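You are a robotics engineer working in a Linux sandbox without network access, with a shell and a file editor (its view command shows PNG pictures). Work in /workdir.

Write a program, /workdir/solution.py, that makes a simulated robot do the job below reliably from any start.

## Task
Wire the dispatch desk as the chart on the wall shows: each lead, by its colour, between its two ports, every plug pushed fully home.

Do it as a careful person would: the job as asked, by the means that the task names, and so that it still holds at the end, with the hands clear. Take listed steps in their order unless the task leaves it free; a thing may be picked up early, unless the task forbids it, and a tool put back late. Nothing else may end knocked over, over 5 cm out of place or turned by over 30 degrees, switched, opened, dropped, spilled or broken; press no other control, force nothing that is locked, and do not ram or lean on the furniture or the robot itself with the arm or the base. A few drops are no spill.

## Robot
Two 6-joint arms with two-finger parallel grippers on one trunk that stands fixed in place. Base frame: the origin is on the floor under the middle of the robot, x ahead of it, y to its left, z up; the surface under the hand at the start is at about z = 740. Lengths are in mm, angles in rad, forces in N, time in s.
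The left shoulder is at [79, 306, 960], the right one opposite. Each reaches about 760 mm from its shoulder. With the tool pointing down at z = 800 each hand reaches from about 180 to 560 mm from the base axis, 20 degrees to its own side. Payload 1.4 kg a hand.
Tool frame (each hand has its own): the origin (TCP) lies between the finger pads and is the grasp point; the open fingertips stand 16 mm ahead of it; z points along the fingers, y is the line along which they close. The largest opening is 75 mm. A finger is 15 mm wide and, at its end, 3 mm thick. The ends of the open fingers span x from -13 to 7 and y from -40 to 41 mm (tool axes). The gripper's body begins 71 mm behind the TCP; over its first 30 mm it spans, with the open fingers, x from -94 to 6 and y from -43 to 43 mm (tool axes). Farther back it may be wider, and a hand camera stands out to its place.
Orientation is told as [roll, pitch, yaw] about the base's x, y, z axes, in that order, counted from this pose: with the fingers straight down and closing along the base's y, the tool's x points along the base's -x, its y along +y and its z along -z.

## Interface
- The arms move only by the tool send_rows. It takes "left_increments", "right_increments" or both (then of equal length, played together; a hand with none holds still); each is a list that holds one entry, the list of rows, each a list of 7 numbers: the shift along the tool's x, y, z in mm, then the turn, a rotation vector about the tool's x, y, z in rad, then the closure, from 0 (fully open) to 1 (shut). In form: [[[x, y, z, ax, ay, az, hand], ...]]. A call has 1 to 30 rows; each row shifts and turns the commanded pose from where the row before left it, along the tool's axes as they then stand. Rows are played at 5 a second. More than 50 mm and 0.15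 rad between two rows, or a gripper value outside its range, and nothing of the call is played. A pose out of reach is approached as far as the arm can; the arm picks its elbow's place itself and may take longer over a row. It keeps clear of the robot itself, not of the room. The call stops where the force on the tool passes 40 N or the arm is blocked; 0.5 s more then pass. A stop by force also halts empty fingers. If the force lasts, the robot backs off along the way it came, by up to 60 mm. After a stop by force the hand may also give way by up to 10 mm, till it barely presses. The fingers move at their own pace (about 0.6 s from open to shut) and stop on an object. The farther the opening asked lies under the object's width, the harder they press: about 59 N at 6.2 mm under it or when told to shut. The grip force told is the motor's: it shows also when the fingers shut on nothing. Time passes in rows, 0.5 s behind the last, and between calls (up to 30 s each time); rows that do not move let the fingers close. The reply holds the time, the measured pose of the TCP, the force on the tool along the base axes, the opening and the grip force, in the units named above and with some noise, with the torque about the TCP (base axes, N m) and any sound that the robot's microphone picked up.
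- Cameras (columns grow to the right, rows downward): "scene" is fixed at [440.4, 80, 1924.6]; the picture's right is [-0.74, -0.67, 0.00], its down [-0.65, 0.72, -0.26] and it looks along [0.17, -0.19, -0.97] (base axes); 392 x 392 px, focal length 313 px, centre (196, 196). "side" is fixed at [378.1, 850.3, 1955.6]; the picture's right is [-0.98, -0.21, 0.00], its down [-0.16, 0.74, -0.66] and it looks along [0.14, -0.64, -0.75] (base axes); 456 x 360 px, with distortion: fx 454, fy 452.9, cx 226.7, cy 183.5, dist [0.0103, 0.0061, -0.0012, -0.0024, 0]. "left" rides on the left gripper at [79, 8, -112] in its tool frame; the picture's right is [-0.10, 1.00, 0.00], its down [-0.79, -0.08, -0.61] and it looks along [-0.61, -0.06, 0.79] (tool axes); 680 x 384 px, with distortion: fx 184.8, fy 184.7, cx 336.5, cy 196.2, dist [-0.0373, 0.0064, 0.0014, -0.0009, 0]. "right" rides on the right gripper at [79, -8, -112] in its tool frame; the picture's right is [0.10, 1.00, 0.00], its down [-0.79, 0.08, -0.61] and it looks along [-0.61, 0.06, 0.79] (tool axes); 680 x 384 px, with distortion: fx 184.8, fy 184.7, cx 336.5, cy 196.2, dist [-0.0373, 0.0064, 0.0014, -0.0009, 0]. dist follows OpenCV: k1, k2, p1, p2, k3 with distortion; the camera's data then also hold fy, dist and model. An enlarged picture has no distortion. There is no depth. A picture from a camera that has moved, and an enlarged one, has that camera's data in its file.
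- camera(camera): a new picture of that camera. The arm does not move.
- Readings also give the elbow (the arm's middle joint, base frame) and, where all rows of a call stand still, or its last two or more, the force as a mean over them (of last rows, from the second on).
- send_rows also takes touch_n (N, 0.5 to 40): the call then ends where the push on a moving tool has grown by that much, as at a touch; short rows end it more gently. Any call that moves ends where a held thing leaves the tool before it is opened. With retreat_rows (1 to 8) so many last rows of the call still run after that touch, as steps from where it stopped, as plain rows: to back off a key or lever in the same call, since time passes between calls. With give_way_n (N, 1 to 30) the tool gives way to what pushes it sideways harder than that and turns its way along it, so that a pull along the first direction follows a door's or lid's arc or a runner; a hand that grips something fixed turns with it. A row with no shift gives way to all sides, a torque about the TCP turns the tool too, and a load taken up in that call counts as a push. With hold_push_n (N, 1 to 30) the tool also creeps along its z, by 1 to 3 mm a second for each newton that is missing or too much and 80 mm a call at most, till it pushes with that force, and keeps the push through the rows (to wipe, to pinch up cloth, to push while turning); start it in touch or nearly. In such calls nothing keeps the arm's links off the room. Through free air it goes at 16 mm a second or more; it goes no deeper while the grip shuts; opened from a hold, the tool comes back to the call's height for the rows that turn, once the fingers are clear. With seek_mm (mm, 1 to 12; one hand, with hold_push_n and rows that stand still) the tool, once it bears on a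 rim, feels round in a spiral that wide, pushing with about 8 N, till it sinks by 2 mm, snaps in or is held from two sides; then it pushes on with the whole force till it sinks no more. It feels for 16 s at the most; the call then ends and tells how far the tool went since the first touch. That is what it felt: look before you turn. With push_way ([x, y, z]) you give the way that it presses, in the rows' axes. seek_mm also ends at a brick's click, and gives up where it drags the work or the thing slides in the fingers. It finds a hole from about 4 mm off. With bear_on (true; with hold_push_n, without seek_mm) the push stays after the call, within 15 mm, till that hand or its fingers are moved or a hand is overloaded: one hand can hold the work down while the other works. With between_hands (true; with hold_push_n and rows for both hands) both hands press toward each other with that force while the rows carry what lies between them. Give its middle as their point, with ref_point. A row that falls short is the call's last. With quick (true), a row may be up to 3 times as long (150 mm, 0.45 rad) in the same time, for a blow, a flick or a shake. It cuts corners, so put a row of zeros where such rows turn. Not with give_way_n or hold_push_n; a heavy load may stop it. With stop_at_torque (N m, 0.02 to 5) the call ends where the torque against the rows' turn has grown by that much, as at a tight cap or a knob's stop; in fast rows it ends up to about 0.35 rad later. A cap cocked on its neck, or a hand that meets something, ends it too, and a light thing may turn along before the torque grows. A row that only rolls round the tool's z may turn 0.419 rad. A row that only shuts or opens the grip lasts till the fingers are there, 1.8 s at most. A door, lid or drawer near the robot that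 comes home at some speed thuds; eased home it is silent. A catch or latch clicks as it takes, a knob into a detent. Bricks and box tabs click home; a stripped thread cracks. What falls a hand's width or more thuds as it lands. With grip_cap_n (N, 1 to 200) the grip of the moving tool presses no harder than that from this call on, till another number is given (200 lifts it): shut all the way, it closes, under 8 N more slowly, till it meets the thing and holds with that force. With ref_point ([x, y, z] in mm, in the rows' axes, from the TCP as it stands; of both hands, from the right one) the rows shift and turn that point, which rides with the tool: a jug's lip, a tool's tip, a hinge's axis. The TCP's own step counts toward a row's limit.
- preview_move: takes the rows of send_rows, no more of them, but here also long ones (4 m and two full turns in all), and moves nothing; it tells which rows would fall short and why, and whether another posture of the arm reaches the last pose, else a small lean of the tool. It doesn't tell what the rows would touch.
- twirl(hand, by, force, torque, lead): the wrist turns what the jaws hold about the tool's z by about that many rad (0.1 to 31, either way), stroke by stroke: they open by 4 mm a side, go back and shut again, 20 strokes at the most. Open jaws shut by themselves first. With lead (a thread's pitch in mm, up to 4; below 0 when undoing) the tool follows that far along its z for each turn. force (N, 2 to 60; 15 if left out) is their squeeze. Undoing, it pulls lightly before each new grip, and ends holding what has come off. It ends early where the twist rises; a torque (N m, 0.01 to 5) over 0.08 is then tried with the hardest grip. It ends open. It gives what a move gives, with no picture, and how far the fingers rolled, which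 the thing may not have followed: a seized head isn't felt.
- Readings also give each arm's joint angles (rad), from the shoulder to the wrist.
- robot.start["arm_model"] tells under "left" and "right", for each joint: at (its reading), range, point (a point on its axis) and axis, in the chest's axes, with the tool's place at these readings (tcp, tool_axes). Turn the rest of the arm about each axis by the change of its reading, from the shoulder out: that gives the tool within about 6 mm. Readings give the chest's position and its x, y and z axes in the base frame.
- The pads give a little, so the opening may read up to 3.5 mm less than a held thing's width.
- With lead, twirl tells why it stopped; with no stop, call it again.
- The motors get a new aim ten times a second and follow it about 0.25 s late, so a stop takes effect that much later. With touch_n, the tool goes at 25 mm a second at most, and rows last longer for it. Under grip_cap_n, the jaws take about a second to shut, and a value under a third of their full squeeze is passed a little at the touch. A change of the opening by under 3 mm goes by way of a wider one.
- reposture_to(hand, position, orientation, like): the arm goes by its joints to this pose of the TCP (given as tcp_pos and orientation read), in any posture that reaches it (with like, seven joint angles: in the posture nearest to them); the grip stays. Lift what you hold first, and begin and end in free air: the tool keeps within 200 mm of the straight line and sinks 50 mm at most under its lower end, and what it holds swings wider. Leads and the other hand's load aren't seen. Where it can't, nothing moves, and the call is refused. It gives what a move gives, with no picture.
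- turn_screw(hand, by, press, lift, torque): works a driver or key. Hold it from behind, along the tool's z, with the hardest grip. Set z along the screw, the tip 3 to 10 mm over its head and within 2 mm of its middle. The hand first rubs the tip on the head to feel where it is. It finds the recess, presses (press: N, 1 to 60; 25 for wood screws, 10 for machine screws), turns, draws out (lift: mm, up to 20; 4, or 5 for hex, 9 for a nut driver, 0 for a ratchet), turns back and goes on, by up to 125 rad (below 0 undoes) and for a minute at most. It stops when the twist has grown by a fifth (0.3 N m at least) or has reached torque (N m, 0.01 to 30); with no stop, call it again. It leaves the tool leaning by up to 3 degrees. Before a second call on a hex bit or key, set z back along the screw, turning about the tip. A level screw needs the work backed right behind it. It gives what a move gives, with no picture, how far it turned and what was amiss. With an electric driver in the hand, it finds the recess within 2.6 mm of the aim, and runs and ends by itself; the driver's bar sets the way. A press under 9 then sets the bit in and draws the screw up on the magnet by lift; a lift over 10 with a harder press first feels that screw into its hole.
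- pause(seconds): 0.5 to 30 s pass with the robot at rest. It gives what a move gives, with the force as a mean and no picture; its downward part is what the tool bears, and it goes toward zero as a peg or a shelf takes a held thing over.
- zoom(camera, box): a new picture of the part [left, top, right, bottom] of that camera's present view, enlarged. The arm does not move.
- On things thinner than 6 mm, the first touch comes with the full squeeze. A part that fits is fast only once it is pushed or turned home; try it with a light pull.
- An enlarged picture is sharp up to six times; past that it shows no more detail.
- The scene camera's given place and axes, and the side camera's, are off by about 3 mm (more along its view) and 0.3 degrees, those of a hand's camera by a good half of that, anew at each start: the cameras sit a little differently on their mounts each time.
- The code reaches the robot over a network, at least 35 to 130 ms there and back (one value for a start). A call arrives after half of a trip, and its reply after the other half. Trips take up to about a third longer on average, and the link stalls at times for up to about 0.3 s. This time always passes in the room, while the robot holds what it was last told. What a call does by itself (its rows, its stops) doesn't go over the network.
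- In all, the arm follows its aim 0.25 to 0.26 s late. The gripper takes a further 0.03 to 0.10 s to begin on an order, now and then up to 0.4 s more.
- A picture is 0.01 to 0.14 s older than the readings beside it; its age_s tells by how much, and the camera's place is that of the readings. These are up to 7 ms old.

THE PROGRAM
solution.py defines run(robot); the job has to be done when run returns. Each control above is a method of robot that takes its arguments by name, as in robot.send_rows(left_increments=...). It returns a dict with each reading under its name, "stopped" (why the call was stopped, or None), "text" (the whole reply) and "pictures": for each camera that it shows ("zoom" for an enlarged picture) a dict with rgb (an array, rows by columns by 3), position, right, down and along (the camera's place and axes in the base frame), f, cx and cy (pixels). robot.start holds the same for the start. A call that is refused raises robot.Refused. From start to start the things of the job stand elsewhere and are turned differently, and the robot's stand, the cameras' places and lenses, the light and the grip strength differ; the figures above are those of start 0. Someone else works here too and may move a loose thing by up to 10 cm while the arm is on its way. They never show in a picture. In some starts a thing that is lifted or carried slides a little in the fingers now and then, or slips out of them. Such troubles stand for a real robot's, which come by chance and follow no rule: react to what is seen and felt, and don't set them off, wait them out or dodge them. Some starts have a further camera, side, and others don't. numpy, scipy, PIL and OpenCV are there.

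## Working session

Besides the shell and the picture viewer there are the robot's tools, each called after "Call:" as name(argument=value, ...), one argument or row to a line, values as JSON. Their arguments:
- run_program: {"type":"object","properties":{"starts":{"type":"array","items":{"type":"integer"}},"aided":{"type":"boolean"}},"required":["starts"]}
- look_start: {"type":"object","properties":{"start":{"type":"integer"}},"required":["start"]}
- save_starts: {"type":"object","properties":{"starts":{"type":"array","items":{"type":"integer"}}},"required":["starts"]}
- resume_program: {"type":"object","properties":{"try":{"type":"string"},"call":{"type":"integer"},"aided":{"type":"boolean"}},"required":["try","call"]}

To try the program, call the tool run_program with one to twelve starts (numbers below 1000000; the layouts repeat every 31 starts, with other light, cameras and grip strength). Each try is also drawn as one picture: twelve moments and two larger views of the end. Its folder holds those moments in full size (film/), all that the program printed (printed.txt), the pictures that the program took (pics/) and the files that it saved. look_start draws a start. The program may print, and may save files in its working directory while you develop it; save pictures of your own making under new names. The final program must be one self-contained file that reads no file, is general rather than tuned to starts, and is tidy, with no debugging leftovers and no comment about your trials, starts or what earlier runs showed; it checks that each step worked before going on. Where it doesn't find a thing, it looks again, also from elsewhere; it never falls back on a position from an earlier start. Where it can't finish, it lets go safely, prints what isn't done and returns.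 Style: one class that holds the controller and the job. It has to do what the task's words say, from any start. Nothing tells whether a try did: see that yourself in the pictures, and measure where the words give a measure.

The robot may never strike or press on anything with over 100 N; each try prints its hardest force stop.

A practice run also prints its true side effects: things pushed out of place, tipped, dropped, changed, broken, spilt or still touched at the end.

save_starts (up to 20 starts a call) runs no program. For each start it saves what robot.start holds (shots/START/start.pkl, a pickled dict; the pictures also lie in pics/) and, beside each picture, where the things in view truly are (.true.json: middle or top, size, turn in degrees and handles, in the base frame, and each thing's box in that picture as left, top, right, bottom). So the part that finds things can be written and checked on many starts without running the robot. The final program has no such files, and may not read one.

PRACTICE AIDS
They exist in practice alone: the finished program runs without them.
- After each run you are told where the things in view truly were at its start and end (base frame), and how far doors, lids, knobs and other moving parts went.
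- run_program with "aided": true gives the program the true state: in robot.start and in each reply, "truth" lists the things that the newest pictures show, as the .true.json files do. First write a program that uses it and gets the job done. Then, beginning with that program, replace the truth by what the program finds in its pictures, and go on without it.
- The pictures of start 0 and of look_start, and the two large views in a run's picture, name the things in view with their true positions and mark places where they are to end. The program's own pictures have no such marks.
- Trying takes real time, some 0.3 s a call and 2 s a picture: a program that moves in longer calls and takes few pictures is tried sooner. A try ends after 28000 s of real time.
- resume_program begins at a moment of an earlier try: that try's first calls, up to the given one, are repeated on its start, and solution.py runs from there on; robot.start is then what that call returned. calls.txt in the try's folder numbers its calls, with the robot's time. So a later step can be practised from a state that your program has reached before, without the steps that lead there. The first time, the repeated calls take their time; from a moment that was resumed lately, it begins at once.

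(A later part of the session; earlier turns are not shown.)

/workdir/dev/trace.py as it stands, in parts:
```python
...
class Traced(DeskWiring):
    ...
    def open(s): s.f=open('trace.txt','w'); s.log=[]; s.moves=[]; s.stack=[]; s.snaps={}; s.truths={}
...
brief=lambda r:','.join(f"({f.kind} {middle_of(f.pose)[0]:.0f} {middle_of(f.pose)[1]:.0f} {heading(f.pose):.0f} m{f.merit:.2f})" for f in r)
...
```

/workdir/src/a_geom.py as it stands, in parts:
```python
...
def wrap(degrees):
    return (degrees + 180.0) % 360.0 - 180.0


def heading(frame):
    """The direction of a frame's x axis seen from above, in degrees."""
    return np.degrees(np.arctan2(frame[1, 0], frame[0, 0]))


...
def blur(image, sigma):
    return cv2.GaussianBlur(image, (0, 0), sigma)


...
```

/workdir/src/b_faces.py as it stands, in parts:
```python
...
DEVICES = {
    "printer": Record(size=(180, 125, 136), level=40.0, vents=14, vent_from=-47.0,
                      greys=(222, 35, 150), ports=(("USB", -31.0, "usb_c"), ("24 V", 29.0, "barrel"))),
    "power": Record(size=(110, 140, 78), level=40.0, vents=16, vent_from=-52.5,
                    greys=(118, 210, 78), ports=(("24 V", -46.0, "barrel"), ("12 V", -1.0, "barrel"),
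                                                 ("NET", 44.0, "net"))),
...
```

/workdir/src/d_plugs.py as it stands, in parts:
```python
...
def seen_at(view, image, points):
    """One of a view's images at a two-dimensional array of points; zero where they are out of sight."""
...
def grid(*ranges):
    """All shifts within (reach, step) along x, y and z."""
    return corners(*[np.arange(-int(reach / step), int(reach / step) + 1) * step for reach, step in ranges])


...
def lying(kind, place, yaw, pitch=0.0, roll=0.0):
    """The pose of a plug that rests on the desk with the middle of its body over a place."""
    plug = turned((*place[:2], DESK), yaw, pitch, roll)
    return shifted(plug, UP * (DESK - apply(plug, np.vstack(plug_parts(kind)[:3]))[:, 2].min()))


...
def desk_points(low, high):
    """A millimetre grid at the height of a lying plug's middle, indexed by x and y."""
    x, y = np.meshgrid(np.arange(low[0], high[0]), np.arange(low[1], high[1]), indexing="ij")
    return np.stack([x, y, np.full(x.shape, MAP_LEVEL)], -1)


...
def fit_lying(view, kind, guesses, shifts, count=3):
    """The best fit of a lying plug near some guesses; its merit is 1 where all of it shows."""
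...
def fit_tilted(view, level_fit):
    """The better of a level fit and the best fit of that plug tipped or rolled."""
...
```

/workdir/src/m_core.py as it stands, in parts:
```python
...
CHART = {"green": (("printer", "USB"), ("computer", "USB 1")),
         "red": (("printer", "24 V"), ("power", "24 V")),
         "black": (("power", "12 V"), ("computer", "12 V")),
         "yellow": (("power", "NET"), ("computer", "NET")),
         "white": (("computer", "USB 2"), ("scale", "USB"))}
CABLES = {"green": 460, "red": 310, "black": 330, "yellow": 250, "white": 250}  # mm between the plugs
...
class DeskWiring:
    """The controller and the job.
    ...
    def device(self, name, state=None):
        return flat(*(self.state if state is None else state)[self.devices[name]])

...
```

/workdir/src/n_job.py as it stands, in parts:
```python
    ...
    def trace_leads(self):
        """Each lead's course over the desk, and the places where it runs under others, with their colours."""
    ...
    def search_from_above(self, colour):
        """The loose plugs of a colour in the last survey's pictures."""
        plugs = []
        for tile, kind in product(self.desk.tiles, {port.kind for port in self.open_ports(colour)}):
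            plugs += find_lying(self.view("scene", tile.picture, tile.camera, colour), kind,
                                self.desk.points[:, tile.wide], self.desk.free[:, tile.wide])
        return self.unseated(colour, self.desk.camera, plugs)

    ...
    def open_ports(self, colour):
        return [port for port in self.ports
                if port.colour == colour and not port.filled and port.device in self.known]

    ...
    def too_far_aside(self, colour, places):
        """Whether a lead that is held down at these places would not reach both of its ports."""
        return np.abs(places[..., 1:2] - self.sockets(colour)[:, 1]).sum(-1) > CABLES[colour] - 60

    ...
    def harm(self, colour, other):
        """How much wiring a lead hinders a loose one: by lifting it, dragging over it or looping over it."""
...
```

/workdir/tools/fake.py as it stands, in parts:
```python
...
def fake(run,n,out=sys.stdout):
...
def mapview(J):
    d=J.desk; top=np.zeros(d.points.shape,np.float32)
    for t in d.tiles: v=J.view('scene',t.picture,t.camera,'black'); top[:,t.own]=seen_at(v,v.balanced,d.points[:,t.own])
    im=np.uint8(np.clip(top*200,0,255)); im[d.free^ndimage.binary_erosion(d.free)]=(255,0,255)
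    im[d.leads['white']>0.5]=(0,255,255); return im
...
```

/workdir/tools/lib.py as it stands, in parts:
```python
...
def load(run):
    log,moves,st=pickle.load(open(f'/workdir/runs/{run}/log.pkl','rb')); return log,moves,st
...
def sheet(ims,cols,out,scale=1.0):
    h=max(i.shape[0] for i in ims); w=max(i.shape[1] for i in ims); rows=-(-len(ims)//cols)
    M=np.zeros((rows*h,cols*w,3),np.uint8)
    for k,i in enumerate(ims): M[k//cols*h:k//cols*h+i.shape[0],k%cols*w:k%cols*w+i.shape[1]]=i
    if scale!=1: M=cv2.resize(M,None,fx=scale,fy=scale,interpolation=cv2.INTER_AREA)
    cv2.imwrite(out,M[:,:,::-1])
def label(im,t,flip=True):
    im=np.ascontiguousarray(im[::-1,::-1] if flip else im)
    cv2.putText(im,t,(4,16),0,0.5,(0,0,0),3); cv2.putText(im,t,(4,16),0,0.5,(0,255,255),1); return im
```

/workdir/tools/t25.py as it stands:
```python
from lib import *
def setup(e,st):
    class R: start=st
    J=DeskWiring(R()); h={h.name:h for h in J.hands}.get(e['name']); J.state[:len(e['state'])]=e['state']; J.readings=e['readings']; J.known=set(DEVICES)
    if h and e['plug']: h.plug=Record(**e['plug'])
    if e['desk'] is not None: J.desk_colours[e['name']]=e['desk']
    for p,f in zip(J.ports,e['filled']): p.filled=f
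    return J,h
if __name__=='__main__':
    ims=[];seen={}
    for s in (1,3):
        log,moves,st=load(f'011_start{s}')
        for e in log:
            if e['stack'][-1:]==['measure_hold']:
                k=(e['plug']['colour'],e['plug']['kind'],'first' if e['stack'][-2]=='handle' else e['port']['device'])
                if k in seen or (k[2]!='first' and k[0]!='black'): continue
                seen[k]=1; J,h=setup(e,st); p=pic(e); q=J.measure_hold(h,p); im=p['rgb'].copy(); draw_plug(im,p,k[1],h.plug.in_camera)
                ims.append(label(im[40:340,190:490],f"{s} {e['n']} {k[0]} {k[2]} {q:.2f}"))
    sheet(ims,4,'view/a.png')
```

View /workdir/view/a.png

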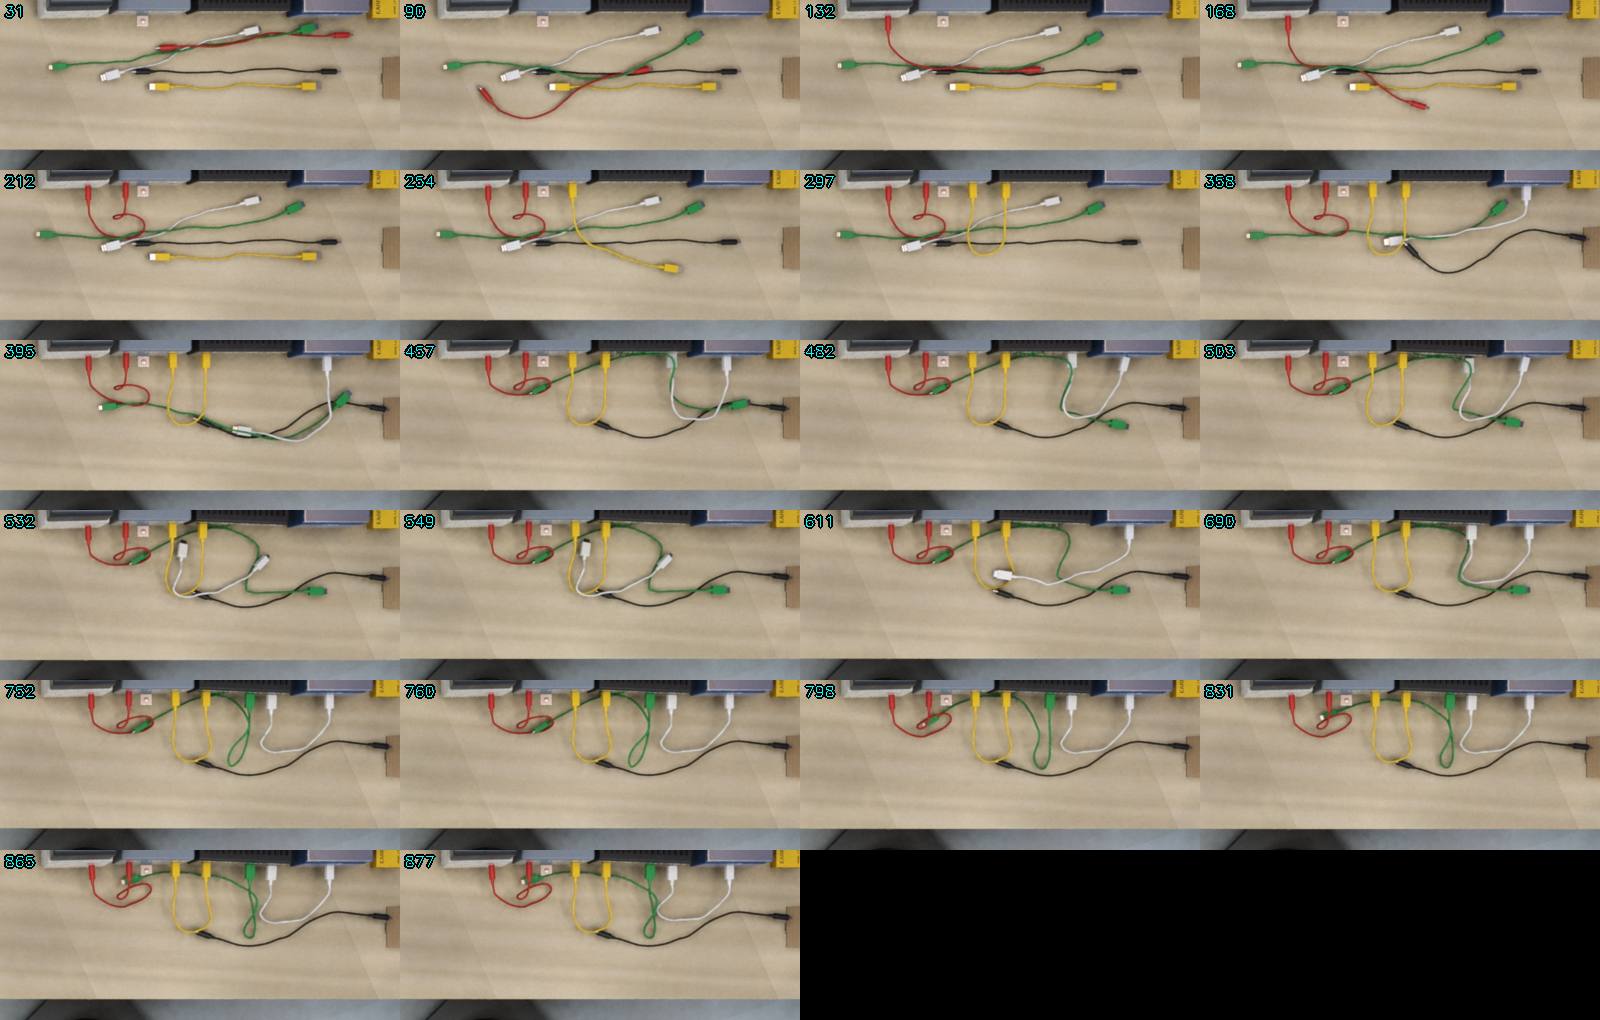

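```bash
cd /workdir && cat > tools/t90.py <<'EOF'
from fake import *
ims=[]
run=sys.argv[1]
for n in sys.argv[2:]:
    J,e=fake(run,int(n)-2,open('/dev/null','w')); im=mapview(J); o=J.desk.points[0,0,:2]
    loose=[c for c in CHART if J.open_ports(c)]
    print(n,' '.join(f"{a[0]}{b[0]}{J.harm(a,b):.1f}" for a,b in permutations(loose,2) if J.harm(a,b)>0.05))
    for c in loose:
        if c in J.desk.traces:
            t=J.desk.traces[c]
            cv2.polylines(im,[np.int32((t.course[:,:2]-o)[:,::-1])],False,(0,0,255),1)
            for p,oc in t.under:
                cv2.circle(im,tuple(int(v) for v in (p[:2]-o)[::-1]),9,(255,0,0) if J.too_far_aside(c,p) else (0,160,0),1)
            print('   ',c,round(np.linalg.norm(np.diff(t.course,axis=0),axis=1).sum()-CABLES[c]-76),[o_ for p,o_ in t.under],brief(J.search_from_above(c)))
    ims.append(label(im[30:290,100:800],n))
sheet(ims,2,'view/a.png',1.1)
EOF
python tools/t90.py 031_start33000 212 297 358 395 457 690 752 798
```

```text
212 gb0.7 gy1.0 gw2.4 bg0.5 by1.0 bw1.5 yg0.5 yb0.5 yw1.5 wg3.6 wb1.5 wy1.0
    green 0 ['red'] (usb_a 465 -274 -66 m0.96),(usb_a 465 -274 -66 m0.96),(usb_c 465 -274 -66 m0.84),(usb_c 465 -274 -66 m0.87),(usb_a 465 -274 -66 m0.98),(usb_c 465 -274 -66 m0.93),(usb_a 412 221 87 m0.71),(usb_c 412 220 87 m0.98)
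    black 7 [] (barrel 397 -345 -89 m0.97),(barrel 395 29 90 m0.90),(barrel 395 29 90 m0.89)
    yellow -2 [] (net 368 -302 -90 m0.95),(net 367 -11 89 m0.86),(net 368 -301 90 m0.61)
    white 3 ['green'] (usb_a 479 -191 -77 m0.87),(usb_a 390 87 104 m0.98),(usb_c 479 -191 -76 m0.96),(usb_c 390 87 104 m0.92),(usb_a 390 87 105 m0.98),(usb_a 390 87 105 m0.98),(usb_c 390 87 104 m0.91),(usb_c 390 87 104 m0.91)
297 gb0.7 gw2.4 bg0.5 bw1.5 wg1.1 wb1.5
    green -2 ['red', 'yellow', 'yellow'] (usb_a 465 -274 -66 m0.98),(usb_a 465 -274 -66 m0.98),(usb_c 465 -273 -66 m0.86),(usb_c 465 -273 -66 m0.87),(usb_a 465 -274 -66 m0.97),(usb_c 465 -273 -66 m0.88),(usb_a 412 221 87 m0.77),(usb_c 412 221 87 m0.97)
    black 5 ['yellow', 'yellow'] (barrel 397 -344 -89 m0.96),(barrel 394 29 90 m0.90),(barrel 395 29 90 m0.91)
    white 5 ['yellow', 'yellow'] (usb_a 479 -191 -77 m0.84),(usb_a 390 87 104 m0.98),(usb_c 479 -191 -76 m0.94),(usb_c 389 87 105 m0.87),(usb_a 390 87 104 m0.98),(usb_a 390 87 104 m0.96),(usb_c 390 87 104 m0.92),(usb_c 390 87 104 m0.92)
358 gb1.0 gw4.8 bg0.5 bw1.8 wg3.8 wb1.0
    green -3 ['red', 'yellow', 'yellow', 'white'] (usb_a 464 -283 -50 m0.98),(usb_c 464 -282 -51 m0.88),(usb_a 464 -283 -50 m0.97),(usb_c 464 -282 -51 m0.85),(usb_a 409 201 92 m0.73),(usb_c 409 201 91 m0.97)
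    black -14 [] (barrel 406 -441 -102 m0.96),(barrel 380 -108 44 m0.92)
    white -2 ['green'] (usb_a 399 -77 97 m0.71)
395 gb1.1 gw2.8 bg2.8 bw0.3 wg2.8 wb1.1
    green -1 ['white', 'white', 'yellow', 'yellow', 'red'] (usb_a 423 -370 -42 m0.82),(usb_a 423 -370 -42 m0.81),(usb_c 422 -369 -45 m0.73),(usb_c 422 -369 -45 m0.73),(usb_a 408 97 95 m0.74),(usb_c 408 97 95 m0.90),(usb_a 408 97 96 m0.73),(usb_c 408 97 96 m0.87)
    black -22 ['green', 'green'] (barrel 406 -441 -100 m0.96),(barrel 413 -342 -78 m0.61),(barrel 376 -96 68 m0.83),(barrel 369 -115 66 m0.67)
    white -10 ['green'] (usb_a 360 -173 82 m0.89),(usb_a 360 -173 82 m0.89)
457 gb0.8 bg3.0
    green -308 ['white', 'white'] (usb_a 413 -364 -77 m0.92),(usb_a 413 -364 -77 m0.93),(usb_c 413 -364 -78 m0.78),(usb_c 413 -364 -77 m0.75)
    black -22 ['white', 'green'] (barrel 407 -441 -98 m0.95),(barrel 372 -89 68 m0.86)
690 gb1.0 bg3.0
    green -326 [] (usb_a 379 -318 -90 m0.97),(usb_a 379 -318 -90 m0.97),(usb_c 379 -317 -90 m0.79),(usb_c 379 -318 -90 m0.79)
    black -17 ['green'] (barrel 407 -441 -98 m0.96),(barrel 371 -87 71 m0.83)
752 gb1.0 bg1.3
    green -379 [] (usb_c 419 -169 160 m0.59)
    black -20 [] (barrel 406 -441 -97 m0.97),(barrel 371 -87 71 m0.83)
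798 gb1.0 bg1.5
    green -236 [] 
    black -20 [] (barrel 407 -441 -98 m0.96),(barrel 372 -86 71 m0.83)
```

View /workdir/view/a.png

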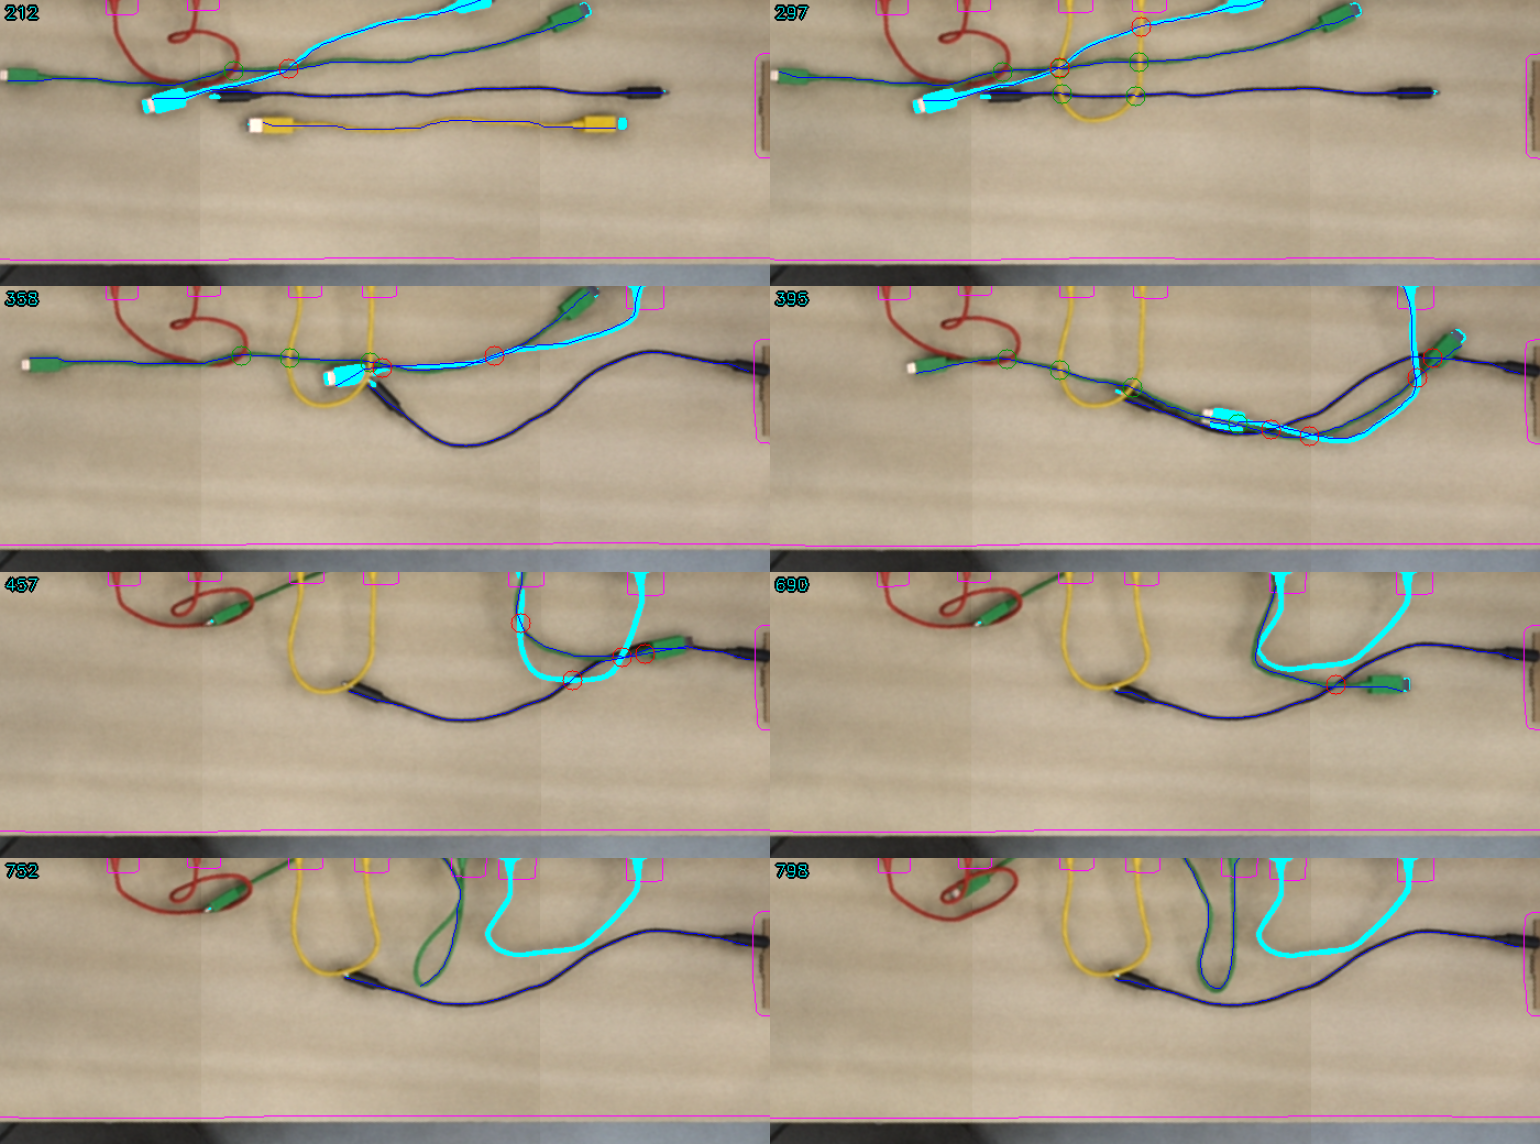

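```bash
cd /workdir && cat > tools/cache.py <<'EOF'
from fake import *
import pickle,zlib
from multiprocessing import Pool
def one(run):
    out=[]; log,moves,st=load(run); ns=[e['n'] for e in log if e['name']=='scene']
    import fake as F; F.load=lambda r:(log,moves,st)
    for n in ns[::3]:
        try: J,e=F.fake(run,n,open('/dev/null','w'))
        except Exception as x: print(run,n,x); continue
        T={}
        for ee in log:
            if n<=ee['n']<n+3:
                for t in ee['truth'] or []:
                    if t['name'].endswith(' plug'): T[(t['name'].split()[0],tuple(np.round(t['centre'],-1)))]=t
        d=J.desk
        out.append(dict(run=run,n=n+2,filled=e['filled'],state=J.state,origin=d.points[0,0],plugs=[(k[0],np.array(t['centre']),t['yaw']) for k,t in T.items()],
            blob=zlib.compress(pickle.dumps(dict(leads={c:np.uint8(l*255+.5) for c,l in d.leads.items()},shown=d.shown,free=d.free)),1),png=cv2.imencode('.jpg',mapview(J))[1].tobytes()))
    return out
if __name__=='__main__':
    runs=[d[5:] for p in sys.argv[2:] for d in sorted(glob.glob(f'runs/{p}_start*'))]
    with Pool(2) as P: R=sum(P.map(one,runs,1),[])
    pickle.dump(R,open(sys.argv[1],'wb')); print(len(R))
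EOF
time OMP_NUM_THREADS=1 python tools/cache.py view/surveys.pkl 028 030 031; sed -n 1,135p src/d_plugs.py
```

```text
675


# -------------------------------------------------------------------------------------- the plugs
# A plug's frame lies in the middle of its shoulder, with x pointing out through its metal tip.

PLUGS = {"usb_a": Record(width=17.0, height=10.0, tip=(9.0, 12.0, 4.5)),
         "usb_c": Record(width=14.0, height=10.0, tip=(6.5, 8.3, 2.6)),
         "net": Record(width=14.0, height=12.0, tip=(13.0, 11.7, 8.0)),
         "barrel": Record(width=12.0, height=12.0, tip=(9.5, 5.5, 5.5))}
BODY, TAIL = 28.0, 38.0  # from the shoulder to the end of the body, and to the start of the cable
MAP_LEVEL = DESK + 5.5
DESK_COLOUR = np.array([0.93, 0.855, 0.735], np.float32)  # with a white plug as 1


def ramp(values, zero, one):
    return np.clip((values - zero) / (one - zero), 0, 1)


def desk_colour(rgb):
    """The colour of the bare desk in a picture that shows much of it."""
    pixels = rgb[::3, ::3].reshape(-1, 3).astype(np.float32) + 1
    tints = np.log(pixels[:, ::2] / pixels[:, 1:2])
    likely = pixels[:, 1] > 0.6 * np.percentile(pixels[:, 1], 85)
    middle = np.log(DESK_COLOUR[::2] / DESK_COLOUR[1]) - (0.0, 0.05)
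    for radius in (0.25, 0.12, 0.08, 0.06):
        near = likely & (np.linalg.norm(tints - middle, axis=1) < radius)
        if near.sum() < 50:
            return None
        middle = np.median(tints[near], axis=0)
    return np.median(pixels[near], axis=0)


def likeness(balanced, colour):
    """How much each pixel looks like a lead of this colour, from 0 to 1."""
    red, green, blue = np.moveaxis(balanced, -1, 0)
    if colour == "red":
        return ramp((red - np.maximum(green, blue)) / (red + 0.08), 0.3, 0.5)
    if colour == "green":
        return ramp((green - np.maximum(red, blue)) / (green + 0.08), 0.08, 0.28)
    if colour == "yellow":
        return (ramp((green - blue) / (green + 0.08), 0.33, 0.53)
                * ramp(red / (green + 0.01), 0.8, 1.0) * ramp(green / (red + 0.01), 0.5, 0.65))
    if colour == "white":
        return (ramp(np.abs(red - blue + 0.01) / (red + 0.05), 0.16, 0.08) * ramp(green, 0.35, 0.55)
                * ramp(np.abs(2 * green - red - blue) / (green + 0.05), 0.3, 0.2))
    return ramp(balanced.max(-1), 0.5, 0.26)


@lru_cache(maxsize=None)
def plug_parts(kind):
    """Points whose convex hulls are a plug's body, its strain relief, its tip and its cable's start."""
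    def section(x, width, height, round_):
        angles = np.linspace(0, 2 * np.pi, 40, endpoint=False)
        outline = (np.column_stack([np.cos(angles), np.sin(angles)]) * (width / 2, height / 2)
                   if round_ else box_outline(0, 0, width, height))
        return np.column_stack([np.full(len(outline), x), outline])

    plug, round_, edge = PLUGS[kind], kind == "barrel", 1.2
    body = []
    for angle in np.radians([0, 30, 60, 90]):
        along, inset = edge * (1 - np.cos(angle)), 2 * edge * (1 - np.sin(angle))
        body += [section(x, plug.width - inset, plug.height - inset, round_)
                 for x in (-along, along - BODY)]
    if not round_:
        ball = np.array([turn(UP * yaw) @ (np.cos(pitch), 0, np.sin(pitch))
                         for yaw in np.radians(range(0, 360, 30))
                         for pitch in np.radians(range(-90, 91, 30))])
        corners = np.vstack([section(x, plug.width - 2 * edge, plug.height - 2 * edge, False)
                             for x in (-edge, edge - BODY)])
        body = [corner + edge * ball for corner in corners]
    return (np.vstack(body),
            np.vstack([section(-BODY, 7.6, 7.6, True), section(-TAIL, 5.6, 5.6, True)]),
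            np.vstack([section(x, *plug.tip[1:], round_) for x in (0, plug.tip[0] - 1)]),
            np.vstack([section(-TAIL, 4.5, 4.5, True), section(-TAIL - 14, 8, 8, True)]))


def plug_outline(picture, kind, plug_in_camera, spacing=1.0):
    """Points of a plug on its outline as seen, with their outward normals in the picture."""
    parts = plug_parts(kind)
    flats = [project(picture, apply(plug_in_camera, part)).astype(np.float32) for part in parts]
    hulls = [cv2.convexHull(pixels, returnPoints=False)[:, 0] for pixels in flats]
    scale = picture["f"] / max(plug_in_camera[2, 3], 30.0)
    hiding = (0, 1, 3) if inverse(plug_in_camera)[0, 3] < 0 else (0, 1, 2, 3)
    places, normals = [], []
    for index in (0, 1):
        ring = np.r_[hulls[index], hulls[index][0]]
        sides = np.diff(flats[index][ring], axis=0)
        lengths = np.linalg.norm(sides, axis=1) + 1e-6
        run = np.r_[0, np.cumsum(lengths)]
        at = np.arange(0, run[-1], max(spacing * scale, run[-1] / 200))
        side = np.searchsorted(run, at, "right") - 1
        points = np.column_stack([np.interp(at, run, values) for values in parts[index][ring].T])
        free = [all(cv2.pointPolygonTest(flats[other][hulls[other]], tuple(pixel), True) < -0.2 * scale
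                    for other in hiding if other != index)
                for pixel in project(picture, apply(plug_in_camera, points))]
        places.append(points[free])
        normals.append((sides[side, ::-1] * (1, -1) / lengths[side, None])[free])
    return np.vstack(places), np.vstack(normals), scale


def prepared(picture, camera, colour, desk):
    """What the plug finders need of a picture, for one colour."""
    balanced = blur(picture["rgb"].astype(np.float32), 0.6) * (DESK_COLOUR / desk)
    return Record(picture=picture, camera=camera, balanced=balanced, like=likeness(balanced, colour))


def seen_at(view, image, points):
    """One of a view's images at a two-dimensional array of points; zero where they are out of sight."""
    local = apply(inverse(view.camera), points)
    pixels = project(view.picture, local)
    values = sample(image, pixels)
    values[~in_picture(view.picture, pixels) | (local[..., 2] < 40)] = 0
    return values


def grid(*ranges):
    """All shifts within (reach, step) along x, y and z."""
    return corners(*[np.arange(-int(reach / step), int(reach / step) + 1) * step for reach, step in ranges])


def outline_scores(view, kind, plug, shifts):
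    """For each shift of a plug, how much more its colour shows within its outline than around it."""
    local = inverse(view.camera) @ plug
    places, normals, scale = plug_outline(view.picture, kind, local, 2.0)
    pixels = project(view.picture, apply(local, places) + (shifts @ view.camera[:3, :3])[:, None])
    return np.mean([sample(view.like, pixels - step * normals) - sample(view.like, pixels + step * normals)
                    for step in (max(0.7 * scale, 1.2), max(1.8 * scale, 2.0))], axis=(0, 2))


def search_plug(view, kind, guesses, shifts, count=1):
    """Tries each guess of a plug's pose with all shifts; returns the best as (score, pose)."""
    results = []
    for guess in guesses:
        scores = outline_scores(view, kind, guess, shifts)
        results.append((scores.max(), shifted(guess, shifts[scores.argmax()])))
real	3m48.334s
user	7m19.990s
sys	0m7.505s
```

```bash
cd /workdir && sed -n 135,265p src/d_plugs.py
```

```text
        results.append((scores.max(), shifted(guess, shifts[scores.argmax()])))
    return sorted(results, key=lambda result: -result[0])[:count]


def outline_edges(view, kind, plug, reach):
    """Finds the edges within `reach` mm of a plug's outline."""
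    local = inverse(view.camera) @ plug
    places, normals, scale = plug_outline(view.picture, kind, local)
    pixels = project(view.picture, apply(local, places))
    step = max(0.5, 0.08 * scale)
    gap, span = int(round(max(1.5, 0.45 * scale) / step)), int(max(2.0, reach * scale) / step)
    across = np.arange(-span - gap, span + gap + 1) * step
    lines = [pixels[:, None] + across[:, None] * normals[:, None]
             + part * scale * (normals[:, ::-1] * (1, -1))[:, None] for part in (-0.3, 0, 0.3)]
    shades = np.mean([sample(view.balanced, line) for line in lines], axis=0)
    likes = np.mean([sample(view.like, line) for line in lines], axis=0)
    dim, light = np.sqrt(shades + 0.02) * 1.5, shades ** 2
    strength, slope = (np.linalg.norm(ndimage.gaussian_filter1d(values, 1.3, axis=1, order=1), axis=2)[:, gap:-gap]
                       for values in (dim, light))
    border = likes[:, :-2 * gap] * (1.25 - likes[:, 2 * gap:])
    rows, best = np.arange(len(places)), (strength * border)[:, 1:-1].argmax(1) + 1
    for _ in range(3):
        best = np.clip(best + np.argmax([slope[rows, best + k] for k in (-1, 0, 1)], axis=0) - 1,
                       1, 2 * span - 1)
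    offset = best - span + np.clip(peak_offset(*[slope[rows, best + k] for k in (-1, 0, 1)]), -1, 1)
    contrast = np.linalg.norm(dim[rows, best] - dim[rows, best + 2 * gap], axis=1) + 1e-6
    doubt = np.hypot(0.3, 0.08 * scale) * (1 + 0.05 / contrast) / np.sqrt(border[rows, best] + 1e-3)
    wanted = in_picture(view.picture, pixels, 3)
    good = wanted & (border[rows, best] > 0.14) & (contrast > 0.05)
    return Record(places=places[good], normals=normals[good], doubt=doubt[good], wanted=places[wanted],
                  pixels=(pixels + normals * (offset * step)[:, None])[good])


def fit_plug(view, kind, prior, deviations):
    """Fits a plug's pose to its edges; `deviations` bound it around `prior`, in the plug's axes.

    A colour may seem to swell or shrink the plug a little. The fit's quality is the share of
    the outline that lies on edges, the front end counting more.
    """
    def placed(x):
        return prior @ middle @ pose(turn(x[3:6]), x[:3]) @ inverse(middle)

    def misfit(x):
        seen = project(view.picture, apply(inverse(view.camera) @ placed(x), edges.places))
        return (((seen - edges.pixels) * edges.normals).sum(1) + x[6]) / edges.doubt

    middle, twist, deviations = pose(None, (-BODY / 2, 0, 0)), np.zeros(7), np.r_[deviations, 0.6]
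    for reach in (2.0, 1.2, 0.7):
        edges = outline_edges(view, kind, placed(twist), reach)
        if len(edges.places) < 12:
            return Record(kind=kind, pose=prior, quality=0.0)
        twist = solve(lambda x: np.r_[misfit(x), x / deviations], twist, deviations / 500, 5, len(edges.places))[0]
    agreed = edges.places[np.abs(misfit(twist)) < 2.5]
    front = (agreed[:, 0] > -2).sum() / max((edges.wanted[:, 0] > -2).sum(), 3)
    return Record(kind=kind, pose=placed(twist),
                  quality=0.75 * len(agreed) / len(edges.wanted) + 0.25 * front
                  - 0.004 * np.sum((twist / deviations) ** 2))


def turned(middle, yaw, pitch=0.0, roll=0.0):
    """The pose of a plug by the middle of its body; a pitch above zero dips the tip."""
    return pose(about("z", yaw) @ about("y", pitch) @ about("x", roll), middle) @ pose(None, (BODY / 2, 0, 0))


def lying(kind, place, yaw, pitch=0.0, roll=0.0):
    """The pose of a plug that rests on the desk with the middle of its body over a place."""
    plug = turned((*place[:2], DESK), yaw, pitch, roll)
    return shifted(plug, UP * (DESK - apply(plug, np.vstack(plug_parts(kind)[:3]))[:, 2].min()))


def middle_of(plug):
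    return apply(plug, (-BODY / 2, 0, 0))


def attitude(plug):
    """A plug's yaw, pitch and roll in degrees; both ways up count as the same."""
    yaw, pitch, roll = Rotation.from_matrix(plug[:3, :3]).as_euler("ZYX", degrees=True)
    return yaw, pitch, wrap(2 * roll) / 2


def desk_points(low, high):
    """A millimetre grid at the height of a lying plug's middle, indexed by x and y."""
    x, y = np.meshgrid(np.arange(low[0], high[0]), np.arange(low[1], high[1]), indexing="ij")
    return np.stack([x, y, np.full(x.shape, MAP_LEVEL)], -1)


def cast(camera, points):
    """The desk points that lie behind these points, as a camera sees them."""
    rays = points - camera[:3, 3]
    return camera[:3, 3] + rays * (MAP_LEVEL - camera[2, 3]) / rays[:, 2:]


def fit_lying(view, kind, guesses, shifts, count=3):
    """The best fit of a lying plug near some guesses; its merit is 1 where all of it shows."""
    rays = np.array([[(-TAIL - run * np.cos(bend), run * np.sin(bend), -1) for run in (3, 7, 11, 15)]
                     for bend in np.linspace(-0.5, 0.5, 9)])
    best = Record(kind=kind, pose=guesses[0], merit=0.0)
    for score, guess in search_plug(view, kind, guesses, shifts, count):
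        if score > 0.25:
            fit = fit_plug(view, kind, guess, spread([6, 6, 2], [6, 3, 10]))
            level = turned(middle_of(fit.pose), *attitude(fit.pose)[:2])
            fit.merit = (0.45 * outline_scores(view, kind, fit.pose, np.zeros((1, 3)))[0] + 0.35 * fit.quality
                         + 0.2 * seen_at(view, view.like, apply(level, rays)).mean(1).max())
            best = max(best, fit, key=lambda each: each.merit)
    return best


def fit_tilted(view, level_fit):
    """The better of a level fit and the best fit of that plug tipped or rolled."""
    if not 0 < level_fit.merit < 0.96:
        return level_fit
    kind, middle = level_fit.kind, middle_of(level_fit.pose)
    rolls = (0,) if kind == "barrel" else (0, 22, -22, 45, -45, 68, -68, 90)
    guesses = [lying(kind, middle, heading(level_fit.pose) + yaw, pitch, roll)
               for yaw, pitch, roll in product((-6, 0, 6), (-8, 0, 9, 18), rolls)]
    fit = fit_lying(view, kind, guesses, grid((14, 1.0), (14, 1.0), (0, 1)), 6)
    return fit if fit.merit > level_fit.merit + 0.04 + 0.005 * abs(attitude(fit.pose)[1]) else level_fit


def find_lying(view, kind, points, allowed):
    """The plugs of a view's colour that lie on the allowed part of a grid of desk points."""
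    thick = blur(seen_at(view, view.like, points) * allowed, 3.5)
    blobs = blur(thick, 2) - blur(thick, 12)
    peaks = np.argwhere((blobs == ndimage.maximum_filter(blobs, 17)) & (blobs > 0.2) & (thick > 0.52))
    fits = [fit_lying(view, kind, [lying(kind, points[tuple(peak)], yaw) for yaw in range(0, 360, 12)],
                      grid((10, 1.25), (10, 1.25), (0, 1)))
            for peak in sorted(peaks, key=lambda at: -blobs[tuple(at)])[:6]]
    return [fit for fit in fits if fit.merit > 0.58]


@lru_cache(maxsize=None)
```

```bash
cd /workdir && cat > tools/cached.py <<'EOF'
from t25 import *
import pickle,zlib
S=pickle.load(open('view/surveys.pkl','rb')); _st={}
def revive(s):
    if 'J' not in _st:
        class R: start=pickle.load(open('runs/031_start33000/log.pkl','rb'))[2]
        _st['J']=R
    J=DeskWiring(_st['J']()); J.state=s['state']; J.known=set(DEVICES); b=pickle.loads(zlib.decompress(s['blob']))
    for p,f in zip(J.ports,s['filled']): p.filled=f
    J.desk=d=Record(points=desk_points(s['origin'],s['origin'][:2]+b['shown'].shape),shown=b['shown'],free=b['free'],leads={c:np.float32(l)/255 for c,l in b['leads'].items()})
    d.front=np.median([J.device(n)[0,3] for n in J.known]); d.edge=d.points[np.argmax(d.shown.any(1)),0,0]
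    wired = sum(lead * (not J.open_ports(colour)) for colour, lead in d.leads.items()); d.in_loop = np.maximum.accumulate(blur(wired, 1.5) > 0.5)
    return J
image=lambda s:cv2.imdecode(np.frombuffer(s['png'],np.uint8),1)
def find(run,n): return next(s for s in S if s['run']==run and s['n']==n)
EOF
cat > tools/t91.py <<'EOF'
from cached import *
from multiprocessing import Pool
def one(i):
    s=S[i]; J=revive(s); out=[]
    if all(s['filled']): return []
    T=J.trace_leads()
    for c in CHART:
        if not J.open_ports(c): continue
        P=[p for cc,p,y in s['plugs'] if cc==c and p[2]<770]
        e=max([cdist([p[:2]],T[c].course[[0,-1],:2]).min() if c in T else 999 for p in P],default=-1)
        out.append((i,c,e,np.linalg.norm(np.diff(T[c].course,axis=0),axis=1).sum()-CABLES[c]-76 if c in T else -999,T.get(c)))
    return out
if __name__=='__main__':
    with Pool(2) as P: R=sum(P.map(one,range(len(S)),10),[])
    bad=[r for r in R if r[2]>32]; print(len(R),len(bad),sum(r[2]<0 for r in R)); ims=[]; seen={}
    for i,c,e,l,t in bad:
        s=S[i]; k=(s['run'],c); seen.setdefault(k,[]).append((s['n'],round(e),round(l)))
        if len(seen[k])==1:
            im=image(s)
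            if t: cv2.polylines(im,[np.int32((t.course[:,:2]-s['origin'][:2])[:,::-1])],False,(0,0,255),2)
            ims.append(label(im[20:340,100:850],f"{s['run']} {s['n']} {c}"))
    for k,v in seen.items(): print(k,v)
    sheet(ims[:15],3,'view/a.png',0.7)
EOF
time OMP_NUM_THREADS=1 python tools/t91.py
```

```text
1663 90 1
('028_start18006', 'green') [(914, 108, -269), (924, 109, -273), (932, 108, -272), (966, 108, -271), (975, 107, -250), (983, 112, -275), (1001, 112, -270), (1044, 109, -267), (1076, 102, -264), (1207, 105, -261)]
('030_start19007', 'white') [(355, 58, -155)]
('030_start26014', 'white') [(34, 36, 16), (76, 36, 16), (122, 35, 16), (166, 36, 16), (235, 35, 15), (349, 36, 17), (414, 36, 17), (473, 37, 16), (558, 36, 15), (643, 36, 15), (668, 36, 15), (711, 36, -1)]
('030_start27015', 'red') [(306, 54, -70)]
('030_start27015', 'yellow') [(306, 44, -130)]
('030_start4003', 'white') [(353, 54, -158), (394, 45, -167), (418, 45, -166), (438, 47, -167), (453, 49, -162), (515, 52, -160), (553, 51, -157), (622, 38, -167), (652, 46, -160), (691, 55, -156), (699, 55, -154), (734, 55, -155), (793, 55, -158), (834, 56, -156), (891, 55, -158), (926, 56, -155), (995, 56, -154), (1076, 63, -146), (1085, 64, -146), (1138, 52, -153), (1148, 52, -145), (1215, 46, -160), (1237, 41, -182), (1260, 45, -167), (1270, 46, -165), (1290, 39, -172), (1321, 53, -162), (1359, 60, -153), (1405, 57, -156), (1456, 63, -153), (1523, 75, -165)]
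('030_start4003', 'red') [(995, 63, -115)]
('030_start6020', 'green') [(646, 120, -138), (890, 89, -151)]
('031_start31998', 'black') [(542, 59, -81)]
('031_start33000', 'green') [(457, 271, -306), (482, 256, -298), (503, 252, -289), (532, 188, -225), (549, 196, -232), (611, 251, -298), (690, 256, -325), (752, 187, -379), (760, 187, -379), (798, 171, -236), (831, 161, -353), (865, 158, -355), (877, 157, -355), (909, 102, -298), (1026, 100, -295), (1036, 100, -297), (1058, 100, -295), (1089, 44, -243), (1112, 48, -244), (1140, 59, -253), (1160, 75, -260), (1214, 64, -253), (1246, 57, -244), (1277, 55, -241), (1309, 86, -271), (1343, 81, -260)]
('031_start34002', 'green') [(173, 170, -128)]
('031_start34002', 'white') [(594, 32, 11)]
('031_start41003', 'white') [(76, 32, 11), (186, 32, 12)]
real	1m35.996s
user	3m8.084s
sys	0m0.516s
```

View /workdir/view/a.png

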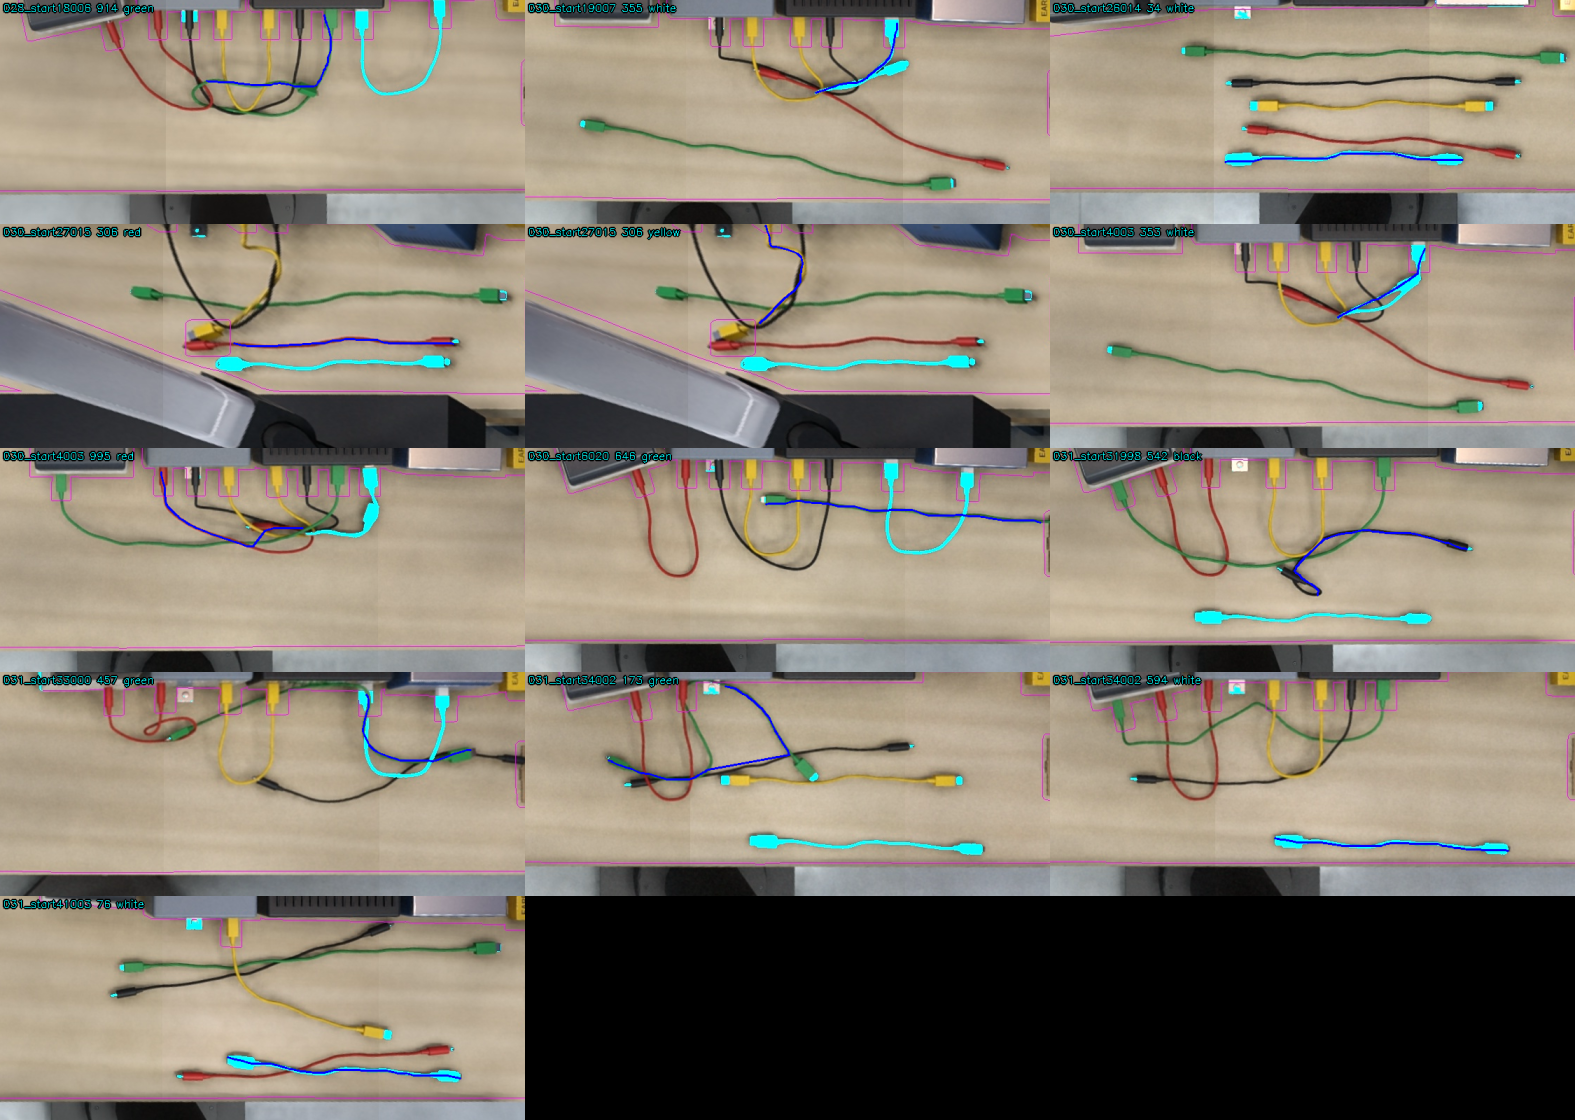

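```bash
cd /workdir && cat > tools/t92.py <<'EOF'
from fake import *
ims=[]
run,c=sys.argv[1:3]
for n in sys.argv[3:]:
    J,e=fake(run,int(n)-2,open('/dev/null','w')); d=J.desk; o=d.points[0,0,:2]; im=mapview(J)
    kind=J.open_ports(c)[0].kind; log=load(run)[0]
    T=[t for ee in log if int(n)-2<=ee['n']<=int(n) for t in ee['truth'] if t['name']==c+' plug' and t['centre'][2]<770][:1]
    out=[]
    for tile in d.tiles:
        view=J.view('scene',tile.picture,tile.camera,c); points=d.points[:,tile.wide]; allowed=d.free[:,tile.wide]
        thick = blur(seen_at(view, view.like, points) * allowed, 3.5); blobs = blur(thick, 2) - blur(thick, 12)
        peaks = np.argwhere((blobs == ndimage.maximum_filter(blobs, 17)) & (blobs > 0.2) & (thick > 0.52))
        for peak in sorted(peaks, key=lambda at: -blobs[tuple(at)])[:6]:
            f=fit_lying(view, kind, [lying(kind, points[tuple(peak)], yaw) for yaw in range(0, 360, 12)],grid((10, 1.25), (10, 1.25), (0, 1))); g=fit_tilted(view,f)
            out.append(f"{points[tuple(peak)][:2]} b{blobs[tuple(peak)]:.2f} t{thick[tuple(peak)]:.2f} m{f.merit:.2f}/{heading(f.pose):.0f} {g.merit:.2f}")
    print(n,[(t['centre'],round(wrap(t['yaw']+90))) for t in T],out)
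    p=np.int32(np.array(T[0]['centre'][:2])-o); ims.append(label(cv2.resize(im[p[0]-70:p[0]+60,p[1]-80:p[1]+80][::-1,::-1],None,fx=2.4,fy=2.4,interpolation=cv2.INTER_CUBIC)[::-1,::-1].copy(),n))
sheet(ims,4,'view/a.png')
EOF
python tools/t92.py 031_start33000 green 752 798 831 865 909 1026 1089 1140 1214 1277 1309 1343
```

```text
752 [([452.0, 38.0, 750.0], -140)] ['[446.  33.] b0.55 t0.87 m0.47/123 0.85', '[ 433. -175.] b0.43 t0.72 m0.59/160 0.59', '[ 459. -177.] b0.41 t0.63 m0.57/-179 0.57', '[442.  41.] b0.53 t0.85 m0.52/122 0.76']
798 [([469.0, 54.0, 745.0], 123)] ['[459.  54.] b0.57 t0.82 m0.31/-40 0.31', '[459.  54.] b0.54 t0.79 m0.29/-40 0.29']
831 [([480.0, 57.0, 745.0], 111)] ['[ 425. -181.] b0.45 t0.75 m0.58/175 0.58', '[ 459. -176.] b0.41 t0.65 m0.54/177 0.54', '[469.  70.] b0.36 t0.52 m0.58/109 0.76']
865 [([490.0, 54.0, 745.0], 105)] ['[ 421. -188.] b0.44 t0.77 m0.62/-1 0.62', '[ 458. -178.] b0.39 t0.66 m0.53/-140 0.76', '[ 406. -185.] b0.37 t0.68 m0.53/177 0.53']
909 [([495.0, 58.0, 745.0], 99)] ['[ 417. -188.] b0.43 t0.76 m0.60/-3 0.60', '[ 458. -177.] b0.41 t0.68 m0.61/-163 0.61']
1026 [([495.0, 58.0, 745.0], 99)] ['[ 417. -188.] b0.43 t0.76 m0.58/-5 0.58', '[ 459. -176.] b0.40 t0.67 m0.61/-163 0.61']
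1089 [([494.0, 56.0, 745.0], 88)] ['[ 457. -177.] b0.41 t0.69 m0.52/-161 0.52', '[ 407. -191.] b0.40 t0.73 m0.53/-25 0.53', '[ 424. -185.] b0.24 t0.53 m0.50/-6 0.50']
1140 [([494.0, 71.0, 745.0], 92)] ['[ 454. -167.] b0.40 t0.69 m0.60/-165 0.60', '[ 412. -175.] b0.39 t0.70 m0.58/-25 0.58', '[ 401. -172.] b0.38 t0.69 m0.55/-25 0.55', '[ 490. -166.] b0.38 t0.56 m0.83/-15 0.83']
1214 [([493.0, 76.0, 745.0], 92)] ['[ 490. -166.] b0.45 t0.68 m0.84/-12 0.84', '[ 412. -167.] b0.44 t0.74 m0.53/167 0.64', '[ 436. -169.] b0.41 t0.69 m0.56/12 0.64', '[ 454. -164.] b0.37 t0.66 m0.53/15 0.68']
1277 [([491.0, 68.0, 745.0], 85)] ['[ 412. -194.] b0.45 t0.77 m0.56/-167 0.77', '[ 432. -191.] b0.44 t0.76 m0.53/24 0.79', '[ 449. -183.] b0.42 t0.74 m0.55/39 0.68']
1309 [([494.0, 100.0, 745.0], 92)] ['[486. 111.] b0.59 t0.81 m0.80/92 0.80']
1343 [([482.0, 96.0, 745.0], 93)] ['[473. 110.] b0.54 t0.74 m0.82/92 0.82']
```

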